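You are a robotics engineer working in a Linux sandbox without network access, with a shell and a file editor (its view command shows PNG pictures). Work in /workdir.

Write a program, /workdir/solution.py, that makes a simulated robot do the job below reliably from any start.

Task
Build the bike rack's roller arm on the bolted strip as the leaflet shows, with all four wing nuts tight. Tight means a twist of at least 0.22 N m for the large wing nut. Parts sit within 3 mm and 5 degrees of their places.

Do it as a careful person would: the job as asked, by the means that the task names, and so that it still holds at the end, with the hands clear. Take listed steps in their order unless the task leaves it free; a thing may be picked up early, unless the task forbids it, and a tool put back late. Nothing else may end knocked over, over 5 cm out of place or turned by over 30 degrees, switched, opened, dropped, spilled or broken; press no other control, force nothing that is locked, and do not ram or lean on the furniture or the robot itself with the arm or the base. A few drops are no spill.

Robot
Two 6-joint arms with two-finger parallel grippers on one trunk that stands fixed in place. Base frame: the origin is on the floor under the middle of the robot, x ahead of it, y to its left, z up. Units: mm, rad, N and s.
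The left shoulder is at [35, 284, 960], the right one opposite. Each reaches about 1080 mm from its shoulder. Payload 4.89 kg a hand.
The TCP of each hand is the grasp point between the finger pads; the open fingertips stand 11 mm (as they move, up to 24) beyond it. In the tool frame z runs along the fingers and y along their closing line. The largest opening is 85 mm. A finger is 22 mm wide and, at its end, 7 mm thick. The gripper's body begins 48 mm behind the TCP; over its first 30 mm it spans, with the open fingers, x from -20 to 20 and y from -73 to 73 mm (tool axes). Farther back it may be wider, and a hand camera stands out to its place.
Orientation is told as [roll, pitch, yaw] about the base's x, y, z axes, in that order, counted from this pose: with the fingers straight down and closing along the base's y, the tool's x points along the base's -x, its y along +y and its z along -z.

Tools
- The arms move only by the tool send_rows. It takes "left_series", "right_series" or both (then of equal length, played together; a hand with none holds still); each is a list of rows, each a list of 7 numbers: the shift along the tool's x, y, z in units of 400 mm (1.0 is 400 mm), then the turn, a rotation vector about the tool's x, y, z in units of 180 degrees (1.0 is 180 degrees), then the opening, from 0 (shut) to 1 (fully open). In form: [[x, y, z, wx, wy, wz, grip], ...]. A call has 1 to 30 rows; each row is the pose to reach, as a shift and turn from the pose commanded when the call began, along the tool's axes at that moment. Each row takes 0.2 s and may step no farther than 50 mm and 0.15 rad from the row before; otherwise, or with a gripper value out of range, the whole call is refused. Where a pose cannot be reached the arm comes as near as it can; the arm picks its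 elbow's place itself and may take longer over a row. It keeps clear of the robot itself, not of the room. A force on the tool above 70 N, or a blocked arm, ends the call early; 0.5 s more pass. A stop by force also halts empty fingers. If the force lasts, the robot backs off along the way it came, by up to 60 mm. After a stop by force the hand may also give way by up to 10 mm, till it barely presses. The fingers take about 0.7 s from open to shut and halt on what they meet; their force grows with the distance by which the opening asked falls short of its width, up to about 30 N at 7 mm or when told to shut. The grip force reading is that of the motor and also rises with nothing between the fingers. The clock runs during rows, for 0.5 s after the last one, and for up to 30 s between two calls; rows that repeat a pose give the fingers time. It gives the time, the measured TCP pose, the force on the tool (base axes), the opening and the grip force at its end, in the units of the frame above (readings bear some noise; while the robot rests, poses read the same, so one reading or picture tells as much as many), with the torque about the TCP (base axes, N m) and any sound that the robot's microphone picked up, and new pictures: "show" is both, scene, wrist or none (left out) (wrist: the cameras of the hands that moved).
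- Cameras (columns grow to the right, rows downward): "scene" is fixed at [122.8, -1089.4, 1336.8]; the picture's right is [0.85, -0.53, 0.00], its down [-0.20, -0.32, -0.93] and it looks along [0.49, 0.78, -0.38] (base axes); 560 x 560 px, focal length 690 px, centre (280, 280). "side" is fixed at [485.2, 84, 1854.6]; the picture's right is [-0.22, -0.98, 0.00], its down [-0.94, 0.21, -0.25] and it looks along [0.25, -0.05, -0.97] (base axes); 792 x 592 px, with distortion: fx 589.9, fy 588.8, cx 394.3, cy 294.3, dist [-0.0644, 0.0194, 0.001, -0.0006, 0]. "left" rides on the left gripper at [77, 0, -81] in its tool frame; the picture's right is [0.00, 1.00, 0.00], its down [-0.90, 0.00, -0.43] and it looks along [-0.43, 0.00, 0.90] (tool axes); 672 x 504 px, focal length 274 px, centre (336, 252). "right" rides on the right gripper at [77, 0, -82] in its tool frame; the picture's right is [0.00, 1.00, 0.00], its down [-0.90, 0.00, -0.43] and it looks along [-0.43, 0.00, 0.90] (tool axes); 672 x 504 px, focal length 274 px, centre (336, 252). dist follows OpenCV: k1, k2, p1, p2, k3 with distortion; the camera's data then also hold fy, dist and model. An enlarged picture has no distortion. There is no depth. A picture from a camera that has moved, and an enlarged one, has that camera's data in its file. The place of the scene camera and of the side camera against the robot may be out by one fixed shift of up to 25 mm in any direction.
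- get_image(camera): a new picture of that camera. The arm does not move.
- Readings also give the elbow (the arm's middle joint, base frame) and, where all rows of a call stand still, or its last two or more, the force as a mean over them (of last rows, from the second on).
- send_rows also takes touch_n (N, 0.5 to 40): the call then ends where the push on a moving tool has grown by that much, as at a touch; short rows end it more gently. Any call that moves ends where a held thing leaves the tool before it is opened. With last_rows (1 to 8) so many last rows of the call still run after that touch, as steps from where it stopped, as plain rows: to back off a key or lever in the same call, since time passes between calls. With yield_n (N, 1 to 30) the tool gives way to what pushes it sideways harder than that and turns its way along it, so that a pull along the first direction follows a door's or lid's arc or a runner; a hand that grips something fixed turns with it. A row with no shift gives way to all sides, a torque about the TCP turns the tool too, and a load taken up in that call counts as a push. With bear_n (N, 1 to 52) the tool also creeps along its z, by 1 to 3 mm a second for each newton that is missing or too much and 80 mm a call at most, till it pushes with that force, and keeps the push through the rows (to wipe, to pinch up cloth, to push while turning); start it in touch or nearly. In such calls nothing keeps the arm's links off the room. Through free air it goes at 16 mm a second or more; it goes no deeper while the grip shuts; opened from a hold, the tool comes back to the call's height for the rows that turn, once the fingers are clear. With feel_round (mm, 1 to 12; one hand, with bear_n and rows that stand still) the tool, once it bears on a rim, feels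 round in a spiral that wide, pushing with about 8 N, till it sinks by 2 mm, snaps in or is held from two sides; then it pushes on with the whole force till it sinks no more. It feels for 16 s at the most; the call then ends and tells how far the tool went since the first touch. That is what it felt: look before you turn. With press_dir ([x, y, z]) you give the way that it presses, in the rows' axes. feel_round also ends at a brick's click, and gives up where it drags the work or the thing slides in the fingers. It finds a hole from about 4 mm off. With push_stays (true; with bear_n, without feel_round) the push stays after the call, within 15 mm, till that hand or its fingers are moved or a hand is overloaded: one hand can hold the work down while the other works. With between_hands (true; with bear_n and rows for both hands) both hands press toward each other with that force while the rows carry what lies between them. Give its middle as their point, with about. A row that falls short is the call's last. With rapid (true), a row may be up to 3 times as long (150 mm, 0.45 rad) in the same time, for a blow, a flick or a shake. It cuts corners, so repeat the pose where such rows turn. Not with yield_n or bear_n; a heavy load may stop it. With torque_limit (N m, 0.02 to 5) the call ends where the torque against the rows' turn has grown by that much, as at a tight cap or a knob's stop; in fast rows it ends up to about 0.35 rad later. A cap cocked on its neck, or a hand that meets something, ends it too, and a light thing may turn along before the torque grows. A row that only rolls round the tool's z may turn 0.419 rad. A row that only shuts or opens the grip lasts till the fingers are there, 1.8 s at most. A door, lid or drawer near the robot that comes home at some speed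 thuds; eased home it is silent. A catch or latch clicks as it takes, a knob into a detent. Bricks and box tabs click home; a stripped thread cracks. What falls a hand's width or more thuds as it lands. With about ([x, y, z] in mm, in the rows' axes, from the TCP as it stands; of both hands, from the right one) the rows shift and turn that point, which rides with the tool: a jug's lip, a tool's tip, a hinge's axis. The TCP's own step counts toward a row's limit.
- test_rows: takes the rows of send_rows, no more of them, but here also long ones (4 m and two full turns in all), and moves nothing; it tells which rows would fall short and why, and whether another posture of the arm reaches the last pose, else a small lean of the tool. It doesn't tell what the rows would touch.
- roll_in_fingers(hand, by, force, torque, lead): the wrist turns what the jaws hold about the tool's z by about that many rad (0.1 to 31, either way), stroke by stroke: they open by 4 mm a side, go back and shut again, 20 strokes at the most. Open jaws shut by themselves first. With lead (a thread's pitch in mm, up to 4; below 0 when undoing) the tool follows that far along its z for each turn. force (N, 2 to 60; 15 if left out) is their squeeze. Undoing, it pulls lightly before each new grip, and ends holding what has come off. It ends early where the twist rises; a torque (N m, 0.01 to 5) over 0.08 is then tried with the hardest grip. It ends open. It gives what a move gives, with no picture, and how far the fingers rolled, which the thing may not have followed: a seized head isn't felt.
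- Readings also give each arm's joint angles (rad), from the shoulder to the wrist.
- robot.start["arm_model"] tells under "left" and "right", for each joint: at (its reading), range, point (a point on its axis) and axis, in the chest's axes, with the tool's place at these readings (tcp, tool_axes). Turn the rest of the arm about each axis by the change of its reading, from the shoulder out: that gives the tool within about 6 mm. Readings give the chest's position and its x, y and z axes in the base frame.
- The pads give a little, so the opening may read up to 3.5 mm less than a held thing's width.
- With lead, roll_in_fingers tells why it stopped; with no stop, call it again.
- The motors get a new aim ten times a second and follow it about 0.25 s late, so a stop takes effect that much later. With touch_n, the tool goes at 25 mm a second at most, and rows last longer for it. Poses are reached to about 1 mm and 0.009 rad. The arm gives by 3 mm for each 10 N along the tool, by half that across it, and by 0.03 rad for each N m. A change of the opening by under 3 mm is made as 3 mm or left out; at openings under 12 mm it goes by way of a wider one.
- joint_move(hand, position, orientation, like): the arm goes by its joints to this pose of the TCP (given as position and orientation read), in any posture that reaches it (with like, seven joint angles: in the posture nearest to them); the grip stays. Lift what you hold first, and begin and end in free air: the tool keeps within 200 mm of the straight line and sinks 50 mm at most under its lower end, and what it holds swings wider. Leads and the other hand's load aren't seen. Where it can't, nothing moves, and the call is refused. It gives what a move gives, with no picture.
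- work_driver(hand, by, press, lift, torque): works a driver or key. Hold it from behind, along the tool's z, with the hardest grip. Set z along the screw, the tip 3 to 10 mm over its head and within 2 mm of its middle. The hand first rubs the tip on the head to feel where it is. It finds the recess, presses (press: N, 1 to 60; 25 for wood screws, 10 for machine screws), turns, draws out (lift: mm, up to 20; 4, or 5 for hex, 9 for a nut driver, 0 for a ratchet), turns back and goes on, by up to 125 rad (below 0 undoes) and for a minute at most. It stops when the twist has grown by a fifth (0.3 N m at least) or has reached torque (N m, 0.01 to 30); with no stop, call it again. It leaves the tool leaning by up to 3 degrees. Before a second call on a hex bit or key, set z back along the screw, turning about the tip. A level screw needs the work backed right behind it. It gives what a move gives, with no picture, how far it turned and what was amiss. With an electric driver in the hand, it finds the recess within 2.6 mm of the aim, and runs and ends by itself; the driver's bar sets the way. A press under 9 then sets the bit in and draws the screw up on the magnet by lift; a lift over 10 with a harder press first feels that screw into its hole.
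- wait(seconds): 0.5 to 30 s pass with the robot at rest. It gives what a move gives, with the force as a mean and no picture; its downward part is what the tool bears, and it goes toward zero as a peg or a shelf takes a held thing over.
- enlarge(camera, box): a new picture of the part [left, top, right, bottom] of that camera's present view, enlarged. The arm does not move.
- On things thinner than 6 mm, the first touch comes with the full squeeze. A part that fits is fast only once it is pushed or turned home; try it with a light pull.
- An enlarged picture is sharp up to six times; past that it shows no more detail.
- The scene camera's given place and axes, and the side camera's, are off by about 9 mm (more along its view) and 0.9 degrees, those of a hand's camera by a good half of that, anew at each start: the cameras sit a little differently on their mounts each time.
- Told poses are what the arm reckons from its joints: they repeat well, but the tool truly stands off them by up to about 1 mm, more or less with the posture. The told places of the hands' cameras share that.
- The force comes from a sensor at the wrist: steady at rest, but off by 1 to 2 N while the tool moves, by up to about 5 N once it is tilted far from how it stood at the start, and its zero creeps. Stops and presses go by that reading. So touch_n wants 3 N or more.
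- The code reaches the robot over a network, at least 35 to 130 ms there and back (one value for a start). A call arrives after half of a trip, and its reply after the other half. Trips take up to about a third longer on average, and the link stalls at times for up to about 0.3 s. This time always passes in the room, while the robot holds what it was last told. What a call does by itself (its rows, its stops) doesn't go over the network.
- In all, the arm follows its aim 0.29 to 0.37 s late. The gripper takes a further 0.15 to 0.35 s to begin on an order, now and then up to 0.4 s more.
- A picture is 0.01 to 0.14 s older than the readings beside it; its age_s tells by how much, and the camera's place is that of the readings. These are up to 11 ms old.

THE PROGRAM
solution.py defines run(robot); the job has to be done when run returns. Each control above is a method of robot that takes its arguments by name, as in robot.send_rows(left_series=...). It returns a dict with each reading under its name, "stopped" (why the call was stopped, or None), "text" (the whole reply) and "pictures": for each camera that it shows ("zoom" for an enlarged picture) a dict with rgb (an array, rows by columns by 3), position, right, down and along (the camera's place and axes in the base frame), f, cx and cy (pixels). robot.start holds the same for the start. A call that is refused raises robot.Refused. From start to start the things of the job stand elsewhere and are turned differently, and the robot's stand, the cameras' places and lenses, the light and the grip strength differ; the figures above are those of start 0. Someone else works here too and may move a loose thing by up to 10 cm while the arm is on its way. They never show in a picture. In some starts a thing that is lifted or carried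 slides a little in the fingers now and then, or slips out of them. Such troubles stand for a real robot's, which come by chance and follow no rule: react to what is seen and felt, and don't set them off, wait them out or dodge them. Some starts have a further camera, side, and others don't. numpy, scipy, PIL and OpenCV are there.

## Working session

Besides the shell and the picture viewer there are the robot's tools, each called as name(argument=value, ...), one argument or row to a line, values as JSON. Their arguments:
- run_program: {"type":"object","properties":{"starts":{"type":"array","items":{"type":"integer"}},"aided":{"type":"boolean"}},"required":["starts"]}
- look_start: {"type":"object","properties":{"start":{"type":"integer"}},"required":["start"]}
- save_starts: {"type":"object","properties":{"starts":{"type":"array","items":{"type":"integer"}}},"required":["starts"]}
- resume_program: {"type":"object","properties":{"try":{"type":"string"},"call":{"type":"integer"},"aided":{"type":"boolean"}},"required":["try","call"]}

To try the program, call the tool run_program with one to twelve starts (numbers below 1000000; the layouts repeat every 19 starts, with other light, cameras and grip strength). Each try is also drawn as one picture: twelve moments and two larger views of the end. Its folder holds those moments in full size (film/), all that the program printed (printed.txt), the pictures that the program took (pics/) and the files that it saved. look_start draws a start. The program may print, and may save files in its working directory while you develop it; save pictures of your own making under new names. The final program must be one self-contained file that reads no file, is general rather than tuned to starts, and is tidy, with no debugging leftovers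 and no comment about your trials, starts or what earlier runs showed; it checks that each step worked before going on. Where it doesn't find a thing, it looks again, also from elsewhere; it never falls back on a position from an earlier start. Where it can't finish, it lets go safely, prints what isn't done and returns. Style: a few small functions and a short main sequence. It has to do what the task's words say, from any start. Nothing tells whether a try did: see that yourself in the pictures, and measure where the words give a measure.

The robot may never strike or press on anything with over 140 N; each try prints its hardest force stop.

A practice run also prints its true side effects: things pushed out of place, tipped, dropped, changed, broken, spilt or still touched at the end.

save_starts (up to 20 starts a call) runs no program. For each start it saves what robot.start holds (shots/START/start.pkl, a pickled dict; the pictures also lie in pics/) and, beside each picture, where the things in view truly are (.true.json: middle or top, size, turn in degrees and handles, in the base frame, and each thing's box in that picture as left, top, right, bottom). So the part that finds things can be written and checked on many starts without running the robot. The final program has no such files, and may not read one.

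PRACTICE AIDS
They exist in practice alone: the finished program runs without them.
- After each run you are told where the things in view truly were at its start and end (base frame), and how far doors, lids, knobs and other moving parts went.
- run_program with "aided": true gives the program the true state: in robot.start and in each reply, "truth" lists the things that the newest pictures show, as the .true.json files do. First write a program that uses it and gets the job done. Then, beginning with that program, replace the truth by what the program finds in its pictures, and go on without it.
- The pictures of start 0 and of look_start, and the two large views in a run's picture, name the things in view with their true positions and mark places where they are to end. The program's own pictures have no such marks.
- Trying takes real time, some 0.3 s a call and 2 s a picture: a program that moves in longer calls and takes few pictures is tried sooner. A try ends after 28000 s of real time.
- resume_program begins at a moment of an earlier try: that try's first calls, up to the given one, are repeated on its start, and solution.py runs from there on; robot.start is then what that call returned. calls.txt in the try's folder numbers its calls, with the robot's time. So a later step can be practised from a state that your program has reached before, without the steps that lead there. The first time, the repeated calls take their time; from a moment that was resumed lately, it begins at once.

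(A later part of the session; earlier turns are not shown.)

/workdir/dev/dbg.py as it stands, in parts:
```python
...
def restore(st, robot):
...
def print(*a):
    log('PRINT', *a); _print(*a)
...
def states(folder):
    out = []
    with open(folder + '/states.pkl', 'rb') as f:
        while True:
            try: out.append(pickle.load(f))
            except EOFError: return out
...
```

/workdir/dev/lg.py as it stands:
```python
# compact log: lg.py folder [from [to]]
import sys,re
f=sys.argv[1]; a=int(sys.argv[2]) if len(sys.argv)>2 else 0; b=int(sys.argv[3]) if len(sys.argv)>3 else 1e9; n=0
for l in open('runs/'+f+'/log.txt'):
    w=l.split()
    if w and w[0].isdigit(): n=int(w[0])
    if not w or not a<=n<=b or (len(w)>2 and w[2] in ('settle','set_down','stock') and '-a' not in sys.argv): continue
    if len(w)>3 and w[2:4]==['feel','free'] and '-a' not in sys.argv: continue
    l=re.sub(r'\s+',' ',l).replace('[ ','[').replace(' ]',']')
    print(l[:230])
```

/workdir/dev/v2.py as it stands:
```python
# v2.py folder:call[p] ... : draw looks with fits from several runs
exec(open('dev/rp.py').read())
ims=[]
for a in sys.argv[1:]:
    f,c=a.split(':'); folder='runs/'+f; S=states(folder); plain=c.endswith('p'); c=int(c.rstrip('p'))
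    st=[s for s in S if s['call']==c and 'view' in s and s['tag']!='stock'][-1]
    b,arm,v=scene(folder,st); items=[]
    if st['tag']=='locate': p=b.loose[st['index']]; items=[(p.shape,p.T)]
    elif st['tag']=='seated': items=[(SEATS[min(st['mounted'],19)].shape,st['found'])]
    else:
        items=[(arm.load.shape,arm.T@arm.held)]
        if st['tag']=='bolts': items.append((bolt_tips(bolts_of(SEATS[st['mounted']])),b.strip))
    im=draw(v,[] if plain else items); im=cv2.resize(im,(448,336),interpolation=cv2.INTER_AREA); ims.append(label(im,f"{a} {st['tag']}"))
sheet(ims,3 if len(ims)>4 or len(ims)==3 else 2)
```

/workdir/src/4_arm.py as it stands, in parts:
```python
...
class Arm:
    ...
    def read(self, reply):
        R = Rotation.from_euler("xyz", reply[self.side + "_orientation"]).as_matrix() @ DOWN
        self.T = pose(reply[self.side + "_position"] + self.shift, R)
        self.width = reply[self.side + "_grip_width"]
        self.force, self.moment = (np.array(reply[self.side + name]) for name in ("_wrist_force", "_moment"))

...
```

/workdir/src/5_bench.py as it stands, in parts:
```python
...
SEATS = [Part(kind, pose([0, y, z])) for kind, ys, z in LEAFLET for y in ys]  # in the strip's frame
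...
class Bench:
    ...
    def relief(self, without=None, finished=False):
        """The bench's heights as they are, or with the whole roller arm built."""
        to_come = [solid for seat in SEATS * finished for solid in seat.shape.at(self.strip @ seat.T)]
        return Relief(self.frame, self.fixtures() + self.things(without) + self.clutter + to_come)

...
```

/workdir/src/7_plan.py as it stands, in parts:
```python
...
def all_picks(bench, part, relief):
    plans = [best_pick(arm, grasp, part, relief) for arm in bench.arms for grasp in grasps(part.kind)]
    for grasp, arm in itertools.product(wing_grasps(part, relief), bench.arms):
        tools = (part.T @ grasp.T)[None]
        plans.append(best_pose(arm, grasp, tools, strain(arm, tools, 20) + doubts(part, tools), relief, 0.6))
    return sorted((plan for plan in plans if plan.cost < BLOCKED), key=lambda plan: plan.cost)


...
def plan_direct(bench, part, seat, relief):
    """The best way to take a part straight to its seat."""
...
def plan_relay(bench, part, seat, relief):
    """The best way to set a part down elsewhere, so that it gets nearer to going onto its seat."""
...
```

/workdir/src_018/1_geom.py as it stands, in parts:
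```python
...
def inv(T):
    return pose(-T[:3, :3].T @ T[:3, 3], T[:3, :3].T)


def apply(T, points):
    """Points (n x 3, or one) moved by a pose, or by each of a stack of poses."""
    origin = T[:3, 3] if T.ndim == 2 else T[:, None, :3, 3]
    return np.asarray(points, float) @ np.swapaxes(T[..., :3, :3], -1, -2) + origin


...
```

```bash
cd /workdir; grep -B3 "RES . FAIL" runs/023_*/log.txt | cut -c1-150; for s in 5136 5141 5142 5145 5138; do python3 dev/sum.py runs/021_start$s | grep "^1[6-9]nu" | cut -c1-520; echo; done
```

```text
runs/023_start1/log.txt-  78  155.4 RES E tilt 0 tip 0.3 sank 1.0 f 7.20 9.10 w 22.80
runs/023_start1/log.txt-  78  155.4   picked True w 22.80 of 24
runs/023_start1/log.txt-  79  158.4 SOUND heard: thud
runs/023_start1/log.txt:  79  158.4 RES E FAIL the washer left the fingers
--
runs/023_start13/log.txt-  88  184.9    settle 0 [ 0.4 -0.5 -0.1] 0.59
runs/023_start13/log.txt-  90  189.1 RES C tilt 0 tip 0.4 sank 0.9 f 4.70 6.70 w 22.90
runs/023_start13/log.txt-  90  189.1   picked True w 22.90 of 24
runs/023_start13/log.txt:  91  190.8 RES C FAIL the washer left the fingers
--
runs/023_start13/log.txt- 151  298.3 RES B tilt 0 tip 0.3 sank 1.2 f 1.00 3.10 w 23.10
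runs/023_start13/log.txt- 151  298.3   picked True w 23.10 of 24
runs/023_start13/log.txt- 152  301.3 SOUND heard: thud
runs/023_start13/log.txt: 152  301.3 RES B FAIL the washer left the fingers
16nu@552/1306 Rnut0R40 l.76r18e-0 replan Lnut14R40L l.71r-18e1 l.76 T2.9 w+0.2 h.56 T4.4 l.72r1e89 Lnut1 l.76r-1e89 l.75 w+0.3 h.66 b.75 T1.6 
17nu@602/1422 Rnut14R40L l.77r18e-1 l.73 T2.8 w+0.2 h.57 T4.3 l.74r0e90 Rnut0 l.73r-1e89 l.73 w+0.7 <DROP nut [-80. -108. 156.]#628> * Rnut15R40L l.76r18e-0 l.73 T3.2 w+0.2 h.52! h.65 l.71r0e89 Rnut1 l.74r-1e89 l.79 w+0.3 h.73 b.71 T1.7 
18nu@674/1582 Rnut14R40L l.80r-18e1 l.73 T3.4 w+0.2 <DROP nut [70. 0. 76.]#687> * Rnut13R40L l.78r19e1 l.80 T2.9 w+0.2 h.74 T4.8 l.82r19e1 Rnut31R l.00r0e-31 <nut gone.#711> * Rnut24R l.00r1e-31 <nut gone.#721> * Rnut11R40L l.78r18e1 l.78 T1.9 w+0.2 h.66 T5. l.70r-0e89 Rnut1 l.73r1e89 l.76 w+0.3 h.73 b.71 
19nu@769/1789 Rnut38R l.33r1e-31 <nut gone.#772> * Rnut31R l.00r1e-31 <nut gone.#782> * Rnut38R l.78r0e-31 l.78 w-0.1 <DROP nut [-65. -157. 151.]#797> * odd- * odd- * odd- * odd- * odd+ Lnut0R40L l.92r7e-24 l.86 <missed nut.#835> * <no nut can be taken.#842> * * Lnut0R40 l.85r18e-1 replan Rnut14R40L l.90r17e-3 replan <no nut can be taken.#862> <FAILED no nut could be put on#862> <The roller arm is built and its wing n#862> END

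16nu@619/1154 Rnut14R40L l.79r-18e0 l.76 T2.4 w+0.2 <DROP nut [-146. -419. 152.]#630> * odd- * odd- * odd- * odd- * odd- * odd- * odd- * odd- * odd- Rnut15R40L l.76r18e-0 l.74 T2.4 w+0.2 h.62 T5.2 l.76r0e90 Rnut0 l.73r-1e89 l.73 w+0.1 h.75 b.76 T2.3 
17nu@718/1448 Rnut16R40 l.73r-21e0 l.73 <missed nut.#726> * odd- * odd- * Rnut15R40L l.77r-18e0 l.78 T2.6 w+0.2 h.62 T3.5 l.75r0e90 Rnut0 l.77r-0e90 l.74 w+0.1 <DROP nut [-74. -153. 156.]#766> * odd- * Rnut1 l.74r-1e89 l.77 w+0.1 h.73 b.79 T1.9 
18nu@803/1614 Rnut32R l.75r-1e-29 l.85 <missed nut.#813> * odd- * Rnut16R40L l.73r-19e0 l.75 T2.7 w+0.2 h.64 T4.7 l.76r1e89 Lnut0R40 l.74r0e90 l.77 w+0.2 h.63 T4.6 l.74r-0e89 Lnut1 l.64r-1e89 l.78 w+0.1 <DROP nut [-103. 126. 156.]#865> * odd+ Lnut0R40 l.77r1e-29 l.83 w+0.2 h.80 T4.3 l.72r-19e0 Rnut19R40L l.73r-18e-0 l.74 T3. w+0.2 h.57 T3.9 l.76r-0e90 Lnut0 l.75r1e89 l.73 w+0.1 h.67 b.85 
19nu@931/1903 <no nut can be taken.#931> * odd- * Rnut15R40 l.70r-19e1 l.76 <missed nut.#952> * Rnut20R l.73r-18e1 l.80 w-0.6 <DROP nut [-157. -474. 141.]#967> * odd- * odd- * odd- * odd- * odd- * odd- * odd- * odd- * odd- Rnut15R40 l.73r18e1 replan Rnut14R40L l.75r16e3 l.80 T2.6 w+0.2 h.64 T4.5 l.73r-0e90 Rnut0 l.75r0e90 l.77 w+0.1 h.77 b.69 <The roller arm is built and its wing n#1057> END

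16nu@618/1341 Rnut0R40 l.74r17e0 replan Rnut21R40 l.69r20e1 l.73 w+0.2 h.64 <nut left fingers.#633> * odd- * Rnut14R40L l.71r18e0 l.71 T3. w+0.2 h.56 T3.8 l.71r1e89 Rnut1 l.70r-1e89 l.69 w+0.3 h.72 b.76 T2.1 
17nu@687/1503 Rnut0R40 l.70r-17e-0 replan Rnut13R40L l.71r-17e-0 l.69 T2.5 w+0.2 <DROP nut [-125. -225. 153.]#702> * odd- * odd- * odd- * Rnut14R40L l.68r-17e0 l.72 T2.2 w+0.2 h.54 T4. l.69r1e89 Rnut1 l.72r-1e89 l.69 w+0.3 h.48 b.59 T3.4 
18nu@765/1690 Rnut14R40L l.71r19e1 l.73 w+0.6 h.58 T5.1 l.67r-0e90 Rnut0 l.67r-1e89 l.69 w+0.3 <DROP nut [-83. -69. 157.]#786> * Rnut19R40L l.67r19e-1 l.76 T3. w+0.2 h.75 T4.3 l.65r0e89 Lnut1 l.70r-1e89 l.74 w+0.3 <nut left fingers.#815> * odd- * odd- * odd- * Lnut12R40L l.88r2e-26 replan Lnut14R l.80r-0e-27 l.00 <nut gone.#845> * Lnut24R40 l.80r1e-27 l.88 w+0.2 h.80 T3. l.82r-18e-2 Lnut19R40L l.78r-18e-1 l.18 <nut gone.#873> * Lnut13R40L l.80r-18e-0 l.80 T2.6 w+0.2 h.70 T4.1 l.73r-0e90 Lnut30R l.59r-1e88 l.08 <nut
19nu@930/2079 <no nut can be taken.#930> * <no nut can be taken.#937> * <no nut can be taken.#942> * <no nut can be taken.#947> <FAILED no nut could be put on#947> <The roller arm is built and its wing n#947> END

16nu@701/1435 Rnut14R40L l.73r18e1 l.75 T2.1 w+0.3 <DROP nut [-135. -370. 153.]#713> * odd- * odd- * odd- * odd- * Rnut19R40L l.71r18e-0 l.67 T2.4 w+0.3 h.51 T4. l.64r0e89 Rnut1 l.72r-1e89 l.70 w+0.2 h.73 b.75 T2.3 
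17nu@781/1612 Lnut31R l.58r-1e88 replan Rnut15R40L l.69r19e1 l.72 T3. w+0.3 h.60 T4.8 l.67r0e89 Lnut1 l.67r1e89 l.70 w+0.2 <DROP nut [-66. -215. 156.]#815> * odd- * odd- * Lnut0 l.67r-1e89 l.69 w+0.2 h.69 b.60 T2.3 
18nu@861/1813 Lnut30R l.60r-1e88 l.61 w+0.2 h.63 T3.5 l.75r1e89 Lnut1 l.63r1e89 l.65 w+0.2 <DROP nut [-118. 73. 155.]#884> * odd+ * odd- * odd- * Lnut28R l.78r-1e-27 l.83 w-0.5 h.62 T4.7 l.81r-19e-1 Rnut15R40L l.75r-18e-0 l.74 T2.3 w+0.3 h.54 T4.6 l.69r0e89 Rnut1 l.72r-1e89 l.70 w+0.2 h.72 b.58 
19nu@962/2063 Rnut20R l.77r-18e-2 l.84 w-0.5 h.65 T5.7 l.80r18e-0 Rnut14R40L l.72r17e-0 l.71 w+0.3 h.52 T4. l.68r-0e89 Lnut1 l.71r-1e89 l.68 w+0.2 <DROP nut [-62. -225. 156.]#1001> * odd- * Lnut3 l.68r-1e89 l.72 w+0.8 h.64 b.66 <The roller arm is built and its wing n#1042> END

16nu@479/928 Rnut14R40L l.77r-18e-0 l.77 T2.3 w+0.2 <DROP nut [-87. -286. 153.]#490> * Rnut1R l.72r-1e89 l.74 w+0.3 h.74 T3.4 l.71r1e89 Lnut1 l.69r1e89 l.71 w+0.3 h.68 b.82 
17nu@535/1047 Rnut14R40L l.74r18e1 l.77 T2.3 w+0.2 h.62 T4.2 l.76r0e90 Rnut0 l.69r-1e89 l.72 w+0.3 <DROP nut [-75. -102. 155.]#564> * odd- * Lnut14R l.60r1e89 l.75 w+0.3 h.75 T3.6 l.78r0e90 Lnut0 l.73r1e89 l.77 w+0.3 h.76 b.76 T1.5 
18nu@619/1234 Lnut14R40L l.75r-18e1 l.72 T2.5 w+0.2 h.60 T4.6 l.75r1e89 Lnut1 l.78r-1e89 l.76 w+0.3 <DROP nut [-119. 27. 156.]#643> * odd- * Rnut14R40L l.78r18e-0 l.76 w+0.2 h.66 T4.9 l.75r-0e89 Lnut1 l.73r1e89 l.74 w+0.3 h.75 b.83 T2.3 
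19nu@696/1405 Lnut24R40 l.81r1e-26 l.75 w+0.2 h.61 T4. l.73r1e89 Rnut1 l.72r-1e89 l.76 w+0.3 h.78 b.79 <The roller arm is built and its wing n#738> END
```

```bash
cd /workdir; python3 dev/lg.py 021_start5142 838 950 | grep "locate\|pick \|PRINT" | sed 's/d\[.*at/at/' | cut -c1-110;  python3 dev/lg.py 021_start5136 700 862 | grep "locate\|pick \|PRINT" | sed 's/d\[.*at/at/' | cut -c1-110 | head -40;  OMP_NUM_THREADS=1 timeout 200 python3 dev/v2.py 021_start5136:711 021_start5136:721 021_start5136:772 021_start5142:845 021_start5142:873 021_start5142:839
```

```text
 839 1878.5 locate nut 26 0.88 at [-79. 145.9 7.3] r2 e-26 
 839 1878.5 pick nut left cost 293 tilt 14 twist 151 open 26 grasp 6 relay 
 843 1894.9 locate nut 26 0.80 at [-78.8 145.7 7.8] r-0 e-27 
 845 1899.2 locate nut 7 0.00 at [-78.8 145.7 7.8] r-0 e-27 
 845 1899.2 PRINT Trying again: the nut is not where it was. 
 851 1908.1 pick nut left cost 380 tilt 24 twist -107 open 54 grasp pinch40 relay 
 855 1919.4 locate nut 26 0.80 at [-78.8 146.1 7.9] r1 e-27 
 857 1923.9 locate nut 7 0.88 at [-79. 145.8 6.8] r-0 e-26 
 868 1949.3 locate nut 20 0.82 at [5.7 222.7 8.4] r-18 e-2 
 868 1949.3 pick nut left cost 594 tilt 19 twist 52 open 46 grasp pinch40L relay 
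 871 1955.3 locate nut 26 0.78 at [5.9 222.7 8.5] r-18 e-1 
 873 1960.0 locate nut 7 0.18 at [5.9 222.7 8.5] r-18 e-1 
 873 1960.0 PRINT Trying again: the nut is not where it was. 
 878 1964.5 pick nut left cost 401 tilt 13 twist 53 open 46 grasp pinch40L relay 
 881 1970.5 locate nut 26 0.80 at [5.9 222.6 8.5] r-18 e-0 
 883 1975.3 locate nut 7 0.80 at [6. 222.8 8.] r-18 e-0 
 892 1995.7 locate nut 20 0.73 at [7.6 230.5 11.2] r-0 e90 
 892 1995.7 pick nut left cost 202 tilt 30 twist 158 open 30 grasp 4 relay 
 895 2004.0 locate nut 26 0.59 at [7.1 230.2 11.] r-1 e88 
 897 2008.5 locate nut 7 0.08 at [7.1 230.2 11.] r-1 e88 
 897 2008.5 PRINT Trying again: the nut is not where it was. 
 903 2018.0 pick nut left cost 17 tilt 0 twist -34 open 30 grasp 0 
 906 2024.1 locate nut 26 0.73 at [80.1 231. 11.3] r-1 e89 
 908 2028.5 locate nut 7 0.74 at [80.3 230.6 10.6] r-0 e90 
 930 2078.7 PRINT Trying again: no nut can be taken. 
 937 2093.3 PRINT Trying again: no nut can be taken. 
 942 2095.8 PRINT Trying again: no nut can be taken. 
 947 2098.3 PRINT Trying again: no nut can be taken. 
 947 2098.3 PRINT FAILED no nut could be put on 
 947 2098.3 PRINT The roller arm is built and its wing nuts are tight. 
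 708 1660.2 locate nut 20 0.82 at [89.5 151.3 8.7] r19 e1 
 708 1660.2 pick nut right cost 294 tilt 31 twist -132 open 22 grasp 5 relay 
 711 1667.5 locate nut 26 0.00 at [-59.7 -159.6 8.5] r0 e-31 
 711 1667.5 PRINT Trying again: the nut is not where it was. 
 717 1677.5 pick nut right cost 408 tilt 24 twist -135 open 22 grasp 5 relay 
 721 1687.9 locate nut 26 0.00 at [-59.6 -159.6 8.4] r1 e-31 
 721 1687.9 PRINT Trying again: the nut is not where it was. 
 727 1697.7 pick nut right cost 332 tilt 11 twist 31 open 46 grasp pinch40L relay 
 730 1704.6 locate nut 26 0.78 at [89.6 151.3 8.8] r18 e1 
 732 1709.2 locate nut 7 0.78 at [89.9 151.2 8.7] r18 e0 
 743 1731.2 locate nut 20 0.70 at [-107.4 131.1 10.9] r-0 e89 
 743 1731.2 pick nut right cost 57 tilt 1 twist -19 open 30 grasp 0 
 746 1739.0 locate nut 26 0.73 at [-108. 130.6 11.7] r1 e89 
 748 1743.4 locate nut 7 0.76 at [-107.6 131. 10.8] r0 e89 
 769 1789.3 pick nut right cost 553 tilt 38 twist -127 open 22 grasp 5 relay 
 772 1794.8 locate nut 26 0.33 at [-59.5 -159.8 7.7] r1 e-31 
 772 1794.8 PRINT Trying again: the nut is not where it was. 
 778 1806.6 pick nut right cost 654 tilt 31 twist -132 open 22 grasp 5 relay 
 782 1817.0 locate nut 26 0.00 at [-59.4 -159.8 7.8] r1 e-31 
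 782 1817.0 PRINT Trying again: the nut is not where it was. 
 788 1827.1 pick nut right cost 791 tilt 38 twist 53 open 22 grasp 6 relay 
 791 1833.2 locate nut 26 0.78 at [-59.9 -159.1 7.7] r0 e-31 
 793 1838.0 locate nut 7 0.78 at [-59.9 -158.7 8.3] r0 e-26 
 797 1844.8 PRINT DROP nut [-65. -157. 151.] 
 797 1844.8 PRINT Trying again: dropped. 
 823 1947.7 pick nut left cost 360 tilt 0 twist -10 open 46 grasp pinch40L relay 
 826 1968.4 locate nut 26 0.92 at [-94.4 -115.3 7.1] r7 e-24 
 828 1972.6 locate nut 7 0.86 at [-94.5 -114.9 7.9] r3 e-24 
 835 1983.4 PRINT Trying again: the fingers missed the nut. 
 842 1996.0 PRINT Trying again: no nut can be taken. 
 852 2000.2 pick nut left cost 436 tilt 0 twist -11 open 46 grasp pinch40 relay 
 857 2015.9 locate nut 26 0.85 at [-96.1 -121.1 7.7] r18 e-1 
 857 2015.9 pick nut right cost 271 tilt 14 twist -50 open 46 grasp pinch40L relay 
 862 2034.6 locate nut 26 0.90 at [-96.2 -120.7 6.6] r17 e-3 
 862 2034.6 PRINT Trying again: no nut can be taken. 
 862 2034.6 PRINT FAILED no nut could be put on 
 862 2034.6 PRINT The roller arm is built and its wing nuts are tight. 
```

View /workdir/tmp/s1.png

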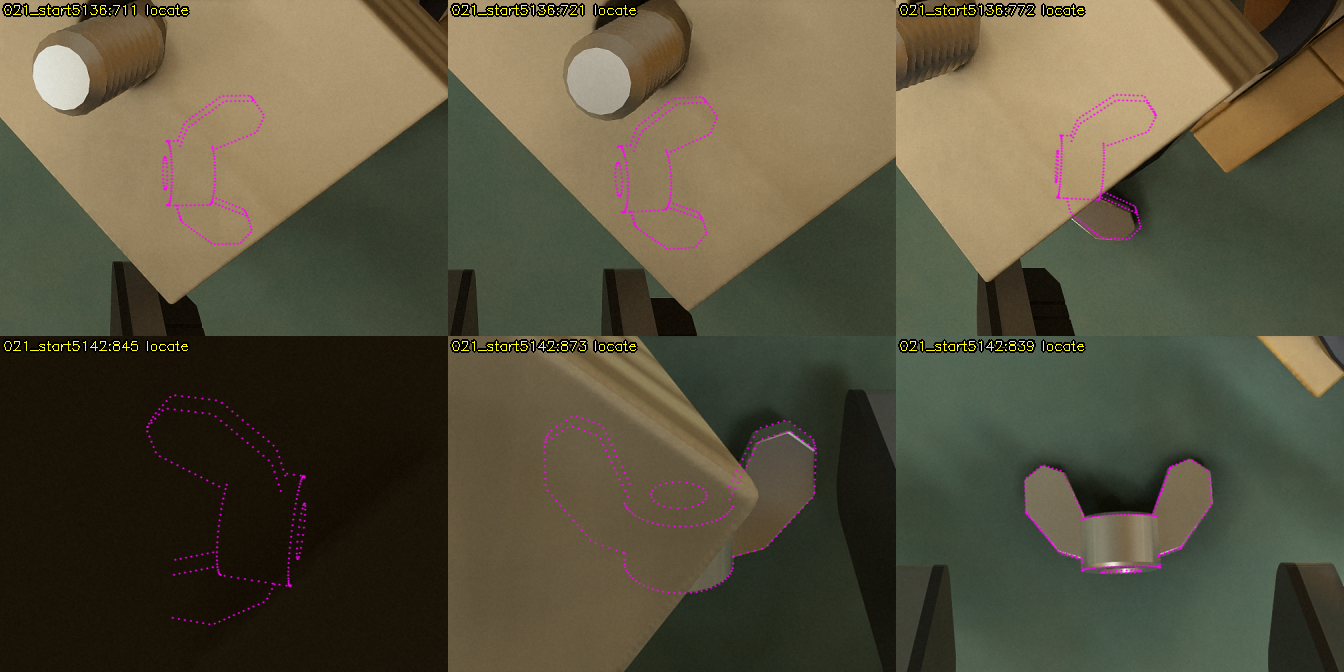

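```bash
cd /workdir; cat > dev/p7.py <<'E'
# p7.py folder:call ... : what is loose there, and plans
exec(open('dev/rp.py').read())
for a in sys.argv[1:]:
    f,c=a.split(':'); S=states('runs/'+f); st=[s for s in S if s['call']<=int(c)][-1]; b=restore(st,None); seat=SEATS[min(len(b.mounted),19)]
    print(a,st['tag'],st['call'],'frame',b.frame[:3,3].round(),'seat',seat.kind,'clutter',[apply(inv(b.frame),c.centre)[:2].round().astype(int).tolist() for c in b.clutter])
    for p in b.loose:
        if p.kind!=seat.kind: continue
        t=time.time(); R=b.relief(p); P=all_picks(b,p,R); d=plan_direct(b,p,seat,R); r=plan_relay(b,p,seat,R)
        print('  ',p.kind,apply(inv(b.frame),p.centre).round(1),'axis',p.T[:3,2],'share %.2f'%p.share,len(p.misses),'picks',[(q.arm.side[0],round(q.cost),round(q.grasp.width)) for q in P[:6]],'direct %.0f relay %.0f'%(d.cost,r.cost),'%.1fs'%(time.time()-t))
E
OMP_NUM_THREADS=1 timeout 300 python3 dev/p7.py 021_start5136:862 021_start5136:842 021_start5142:930 021_start5141:931 021_start5146:547; OMP_NUM_THREADS=1 timeout 200 python3 dev/v2.py 021_start5136:862 021_start5136:828 021_start5141:724 021_start5141:811 021_start5141:950 2>&1 | tail -1
```

```text
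021_start5136:862 locate 862 frame [671. -64. 751.] seat nut clutter [[-135, -621], [-138, -588], [117, -639], [18, -597], [93, -621], [6, 510], [147, 510], [24, 510], [129, -639], [156, -615], [54, -561], [-114, -537], [168, -591], [129, -579], [18, -594], [-81, -543], [-15, -558], [51, -558], [-234, -456], [78, -549], [234, -276], [78, 267], [-90, -141], [84, 0]]
   nut [ -96.2 -120.7    6.6] axis [-0.76 -0.64 -0.05] share 0.90 0 picks [] direct inf relay inf 0.3s
   nut [ -96.1 -121.1    7.7] axis [-0.76 -0.65 -0.01] share 0.85 1 picks [] direct inf relay inf 0.3s
021_start5136:842 stock 842 frame [671. -64. 751.] seat nut clutter [[-135, -621], [-138, -588], [117, -639], [18, -597], [93, -621], [6, 510], [147, 510], [24, 510], [129, -639], [156, -615], [54, -561], [-114, -537], [168, -591], [129, -579], [18, -594], [-81, -543], [-15, -558], [51, -558], [-234, -456], [78, -549], [234, -276]]
   nut [ -94.8 -113.9    8. ] axis [-0.75  0.66 -0.02] share 0.57 0 picks [] direct inf relay inf 0.3s
   nut [ -94.5 -114.9    7.9] axis [-0.6   0.69 -0.41] share 0.86 1 picks [('l', 175, 40), ('r', 177, 40), ('r', 180, 40)] direct inf relay 439 0.3s
021_start5142:930 fill 930 frame [771. -65. 752.] seat nut clutter [[138, -639], [-222, -516], [-117, -537], [27, -594], [-222, -483], [147, -639], [-114, -534], [33, -588], [156, -615], [54, -561], [168, -588], [126, -576], [-114, -534], [81, -549], [-78, -543], [33, -585], [-12, -558], [267, -291], [237, -270], [213, 510], [33, 510], [138, 510]]
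   nut [ -60.7 -150.8    8.3] axis [-0.34  0.94 -0.01] share 0.64 0 picks [] direct inf relay inf 0.2s
021_start5141:931 fill 931 frame [770. -15. 751.] seat nut clutter [[57, 519], [117, 141], [-156, -474], [123, -609], [-135, -621], [54, -564], [180, -624], [-93, -534], [162, -594], [132, -579], [-81, -567], [-15, -573], [84, -555], [-126, -561], [-141, -603], [96, 27], [138, 510]]
   nut [-153.  -473.5    4.7] axis [-0.57 -0.82  0.01] share 0.61 0 picks [] direct inf relay inf 0.2s
021_start5146:547 odd 547 frame [ 819. -115.  751.] seat washer clutter [[126, -612], [-135, -621], [162, -594], [57, -564], [-93, -537], [135, -582], [-87, -573], [24, -588], [-123, -561], [192, -639], [-120, -615], [-12, -576], [51, -558], [81, -546], [138, 510], [213, 510]]
   washer [  4.4 519.7  -0.8] axis [-0.97  0.   -0.24] share 0.66 0 picks [('l', 21, 24), ('l', 27, 24), ('l', 31, 24), ('l', 31, 24), ('l', 45, 24), ('l', 59, 3)] direct inf relay 368 2.3s
IndexError: list index out of range
```

```bash
cd /workdir; python3 dev/lg.py 021_start5141 718 727 -a | cut -c1-150;  python3 dev/lg.py 021_start5141 803 814 -a | cut -c1-150; python3 dev/lg.py 021_start5141 942 953 -a | cut -c1-150; python3 dev/lg.py 021_start5136 823 836 -a | cut -c1-150
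```

```text
 718 1447.5 === seat 17 nut [-45. 110.] cpu 294 14:13:52 
 718 1447.5 pick nut right cost 220 tilt 16 twist 21 open 50 grasp pinch40 relay 
 722 1457.3 locate nut 26 0.73 d[2.6 -2.8 -3.9] a[0.1 -0.1 -2.2] at [11.6 -470.5 -2.2] r-21 e0 
 723 1462.3 feel free left [0.3 -0.3 0.2] F [2.4 1.8 0.3] 
 724 1462.3 locate nut 7 0.73 d[0.4 0.1 0.] a[0.8 0.6 0.3] at [12. -470.4 -2.2] r-21 e1 
 724 1462.3 settle 0 [-0.1 -0.3 0.2] 0.21 
 725 1464.9 shut 27.40 F [0.4 4.3 12.3] 
 726 1466.8 PRINT Trying again: the fingers missed the nut. 
 803 1613.8 === seat 18 nut [141.5 110.] cpu 324 14:20:22 
 803 1613.8 pick nut right cost 274 tilt 32 twist 3 open 26 grasp 6 relay 
 806 1621.8 locate nut 26 0.75 d[-1.3 -0. -1.4] a[-3.2 0.2 1.1] at [-160.4 -474.5 -2.] r-1 e-29 
 807 1626.9 feel free left [0.4 -0.7 0.] F [0.9 1.7 -1.] 
 808 1626.9 locate nut 7 0.85 d[0.9 -0.2 -1.8] a[-1.1 0.7 0.4] at [-159.4 -474.7 -3.8] r-1 e-28 
 811 1630.1 settle 3 [0.1 -0.8 0.1] 0.45 
 812 1631.6 shut 0.00 F [1.4 1.7 -0.5] 
 813 1633.0 PRINT Trying again: the fingers missed the nut. 
 943 1921.5 stock 0.2s lacks [] clutter 15 nu0.62 
 943 1921.5 pick nut right cost 216 tilt 15 twist 78 open 46 grasp pinch40 relay 
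 946 1927.2 locate nut 26 0.70 d[-0.7 -0.7 -5.6] a[-0.1 0.6 1.3] at [-154.5 -474.6 -3.9] r-19 e1 
 947 1931.9 feel free left [0. -0.1 0.9] F [1.7 0.5 0.7] 
 948 1931.9 locate nut 7 0.76 d[0.1 0.6 0.] a[-1.3 -2.3 -0.9] at [-154.4 -474. -3.8] r-17 e0 
 950 1934.2 settle 2 [-0.3 0.5 -0.1] 0.28 
 951 1936.6 shut 12.90 F [2.3 1.5 12.2] 
 952 1939.3 PRINT Trying again: the fingers missed the nut. 
 823 1947.7 stock 0.7s lacks ['nut'] clutter 22 wa0.00 wa0.68/53 nu0.57 
 823 1947.7 odd 13.5s nut (np.float64(0.65), array([-93., -114., 9.]), 63) 
 823 1947.7 pick nut left cost 360 tilt 0 twist -10 open 46 grasp pinch40L relay 
 826 1968.4 locate nut 26 0.92 d[-1. -1.2 -2.2] a[-2.6 7.2 -1.] at [-94.4 -115.3 7.1] r7 e-24 
 827 1972.6 feel free left [-0.2 0.4 0.2] F [1. -0.7 -0.2] 
 828 1972.6 locate nut 7 0.86 d[-0. 0.4 0.7] a[2.2 -2.9 -0.3] at [-94.5 -114.9 7.9] r3 e-24 
 831 1976.5 settle 3 [-0.4 -0.5 0.3] 0.14 
 832 1978.7 feel free left [-0. 0.2 -0.3] F [0.2 -0.4 -0.5] 
 834 1981.6 shut 11.20 F [1.2 0.4 2.8] 
 835 1983.4 PRINT Trying again: the fingers missed the nut. 
```

```bash
cd /workdir; grep "odd " runs/021_start5146/log.txt | awk '{print $1}' | head -12 | tr '\n' ' '; for s in 5138 5141; do python3 dev/sum.py runs/021_start$s | grep "^1[2-5]wa" | cut -c1-420; done; grep DROP runs/021_start5138/log.txt runs/021_start5141/log.txt runs/021_start5146/log.txt| grep "washer\|5146.*spacer"
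```

```text
322 356 362 368 374 379 385 390 396 402 424 430 12wa@385/766 Rwat30 l.96 l.93 w+0.0 h.91 b.87 s.97 
13wa@401/800 Rwat15 l.79 l.84 w+0.0 <DROP washer [-3. -132. 148.]#408> * odd+ Rwat15 l.90 l.80 w-1.2 h.82 b.81 s.92 
14wa@428/847 Rwat0 l.86 l.74 w+0.0 <DROP washer [6. -38. 150.]#436> * odd+ Lwat1 l.81 l.82 w-1.2 h.85 b.85 s.85 
15wa@458/906 <no washer can be taken.#458> * <no washer can be taken.#464> * <no washer can be taken.#469> * odd- * odd+ <no washer can be taken.#479> <FAILED no washer could be put on#479> 
12wa@372/766 Rwat0 l.69 l.85 w+0.1 <DROP washer [-17. -38. 150.]#380> * Rwat0 l.77 l.85 w-1.1 h.80 b.77 s.81 
13wa@400/812 Rwat0 l.73 l.85 w+0.1 h.81 b.87 s.82 
14wa@416/841 Rwat0 l.88 l.76 w-1.1 <DROP washer [7. -36. 138.]#424> * Rwat56 l.77 l.83 w-1.1 h.90 b.81 T3.4 s.89 
15wa@446/898 Lwat34R l.27 <washer gone.#451> * odd+ Lwat22R l.28 <washer gone.#460> * odd- * odd- * odd+ Lwat17R l.09 <washer gone.#479> * odd- * odd- * odd+ Lwat17R l.10 <washer gone.#499> * odd- * odd- * odd+ Lwat16R l.12 <washer gone.#519> * odd- * odd- * odd+ Lwat16R l.12 <washer gone.#539> * odd- * odd- * odd+ Lwat17R l.11 <washer gone.#559> * odd- * odd- * odd+ Lwat17R l.08 <washer gone.#579> * odd- * odd- * od
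runs/021_start5138/log.txt: 408  816.2 PRINT DROP washer [  -3. -132.  148.]
runs/021_start5138/log.txt: 436  868.3 PRINT DROP washer [  6. -38. 150.]
runs/021_start5141/log.txt: 380  782.8 PRINT DROP washer [-17. -38. 150.]
runs/021_start5141/log.txt: 424  860.0 PRINT DROP washer [  7. -36. 138.]
runs/021_start5146/log.txt: 171  376.6 PRINT DROP spacer [ -84. -118.  161.]
runs/021_start5146/log.txt: 199  426.1 PRINT DROP spacer [-131. -202.  160.]
runs/021_start5146/log.txt: 245  524.8 PRINT DROP spacer [ 20.  50. 154.]
runs/021_start5146/log.txt: 317  666.1 PRINT DROP washer [  5. -28. 149.]
runs/021_start5146/log.txt: 351  723.8 PRINT DROP washer [  6.  34. 150.]
```

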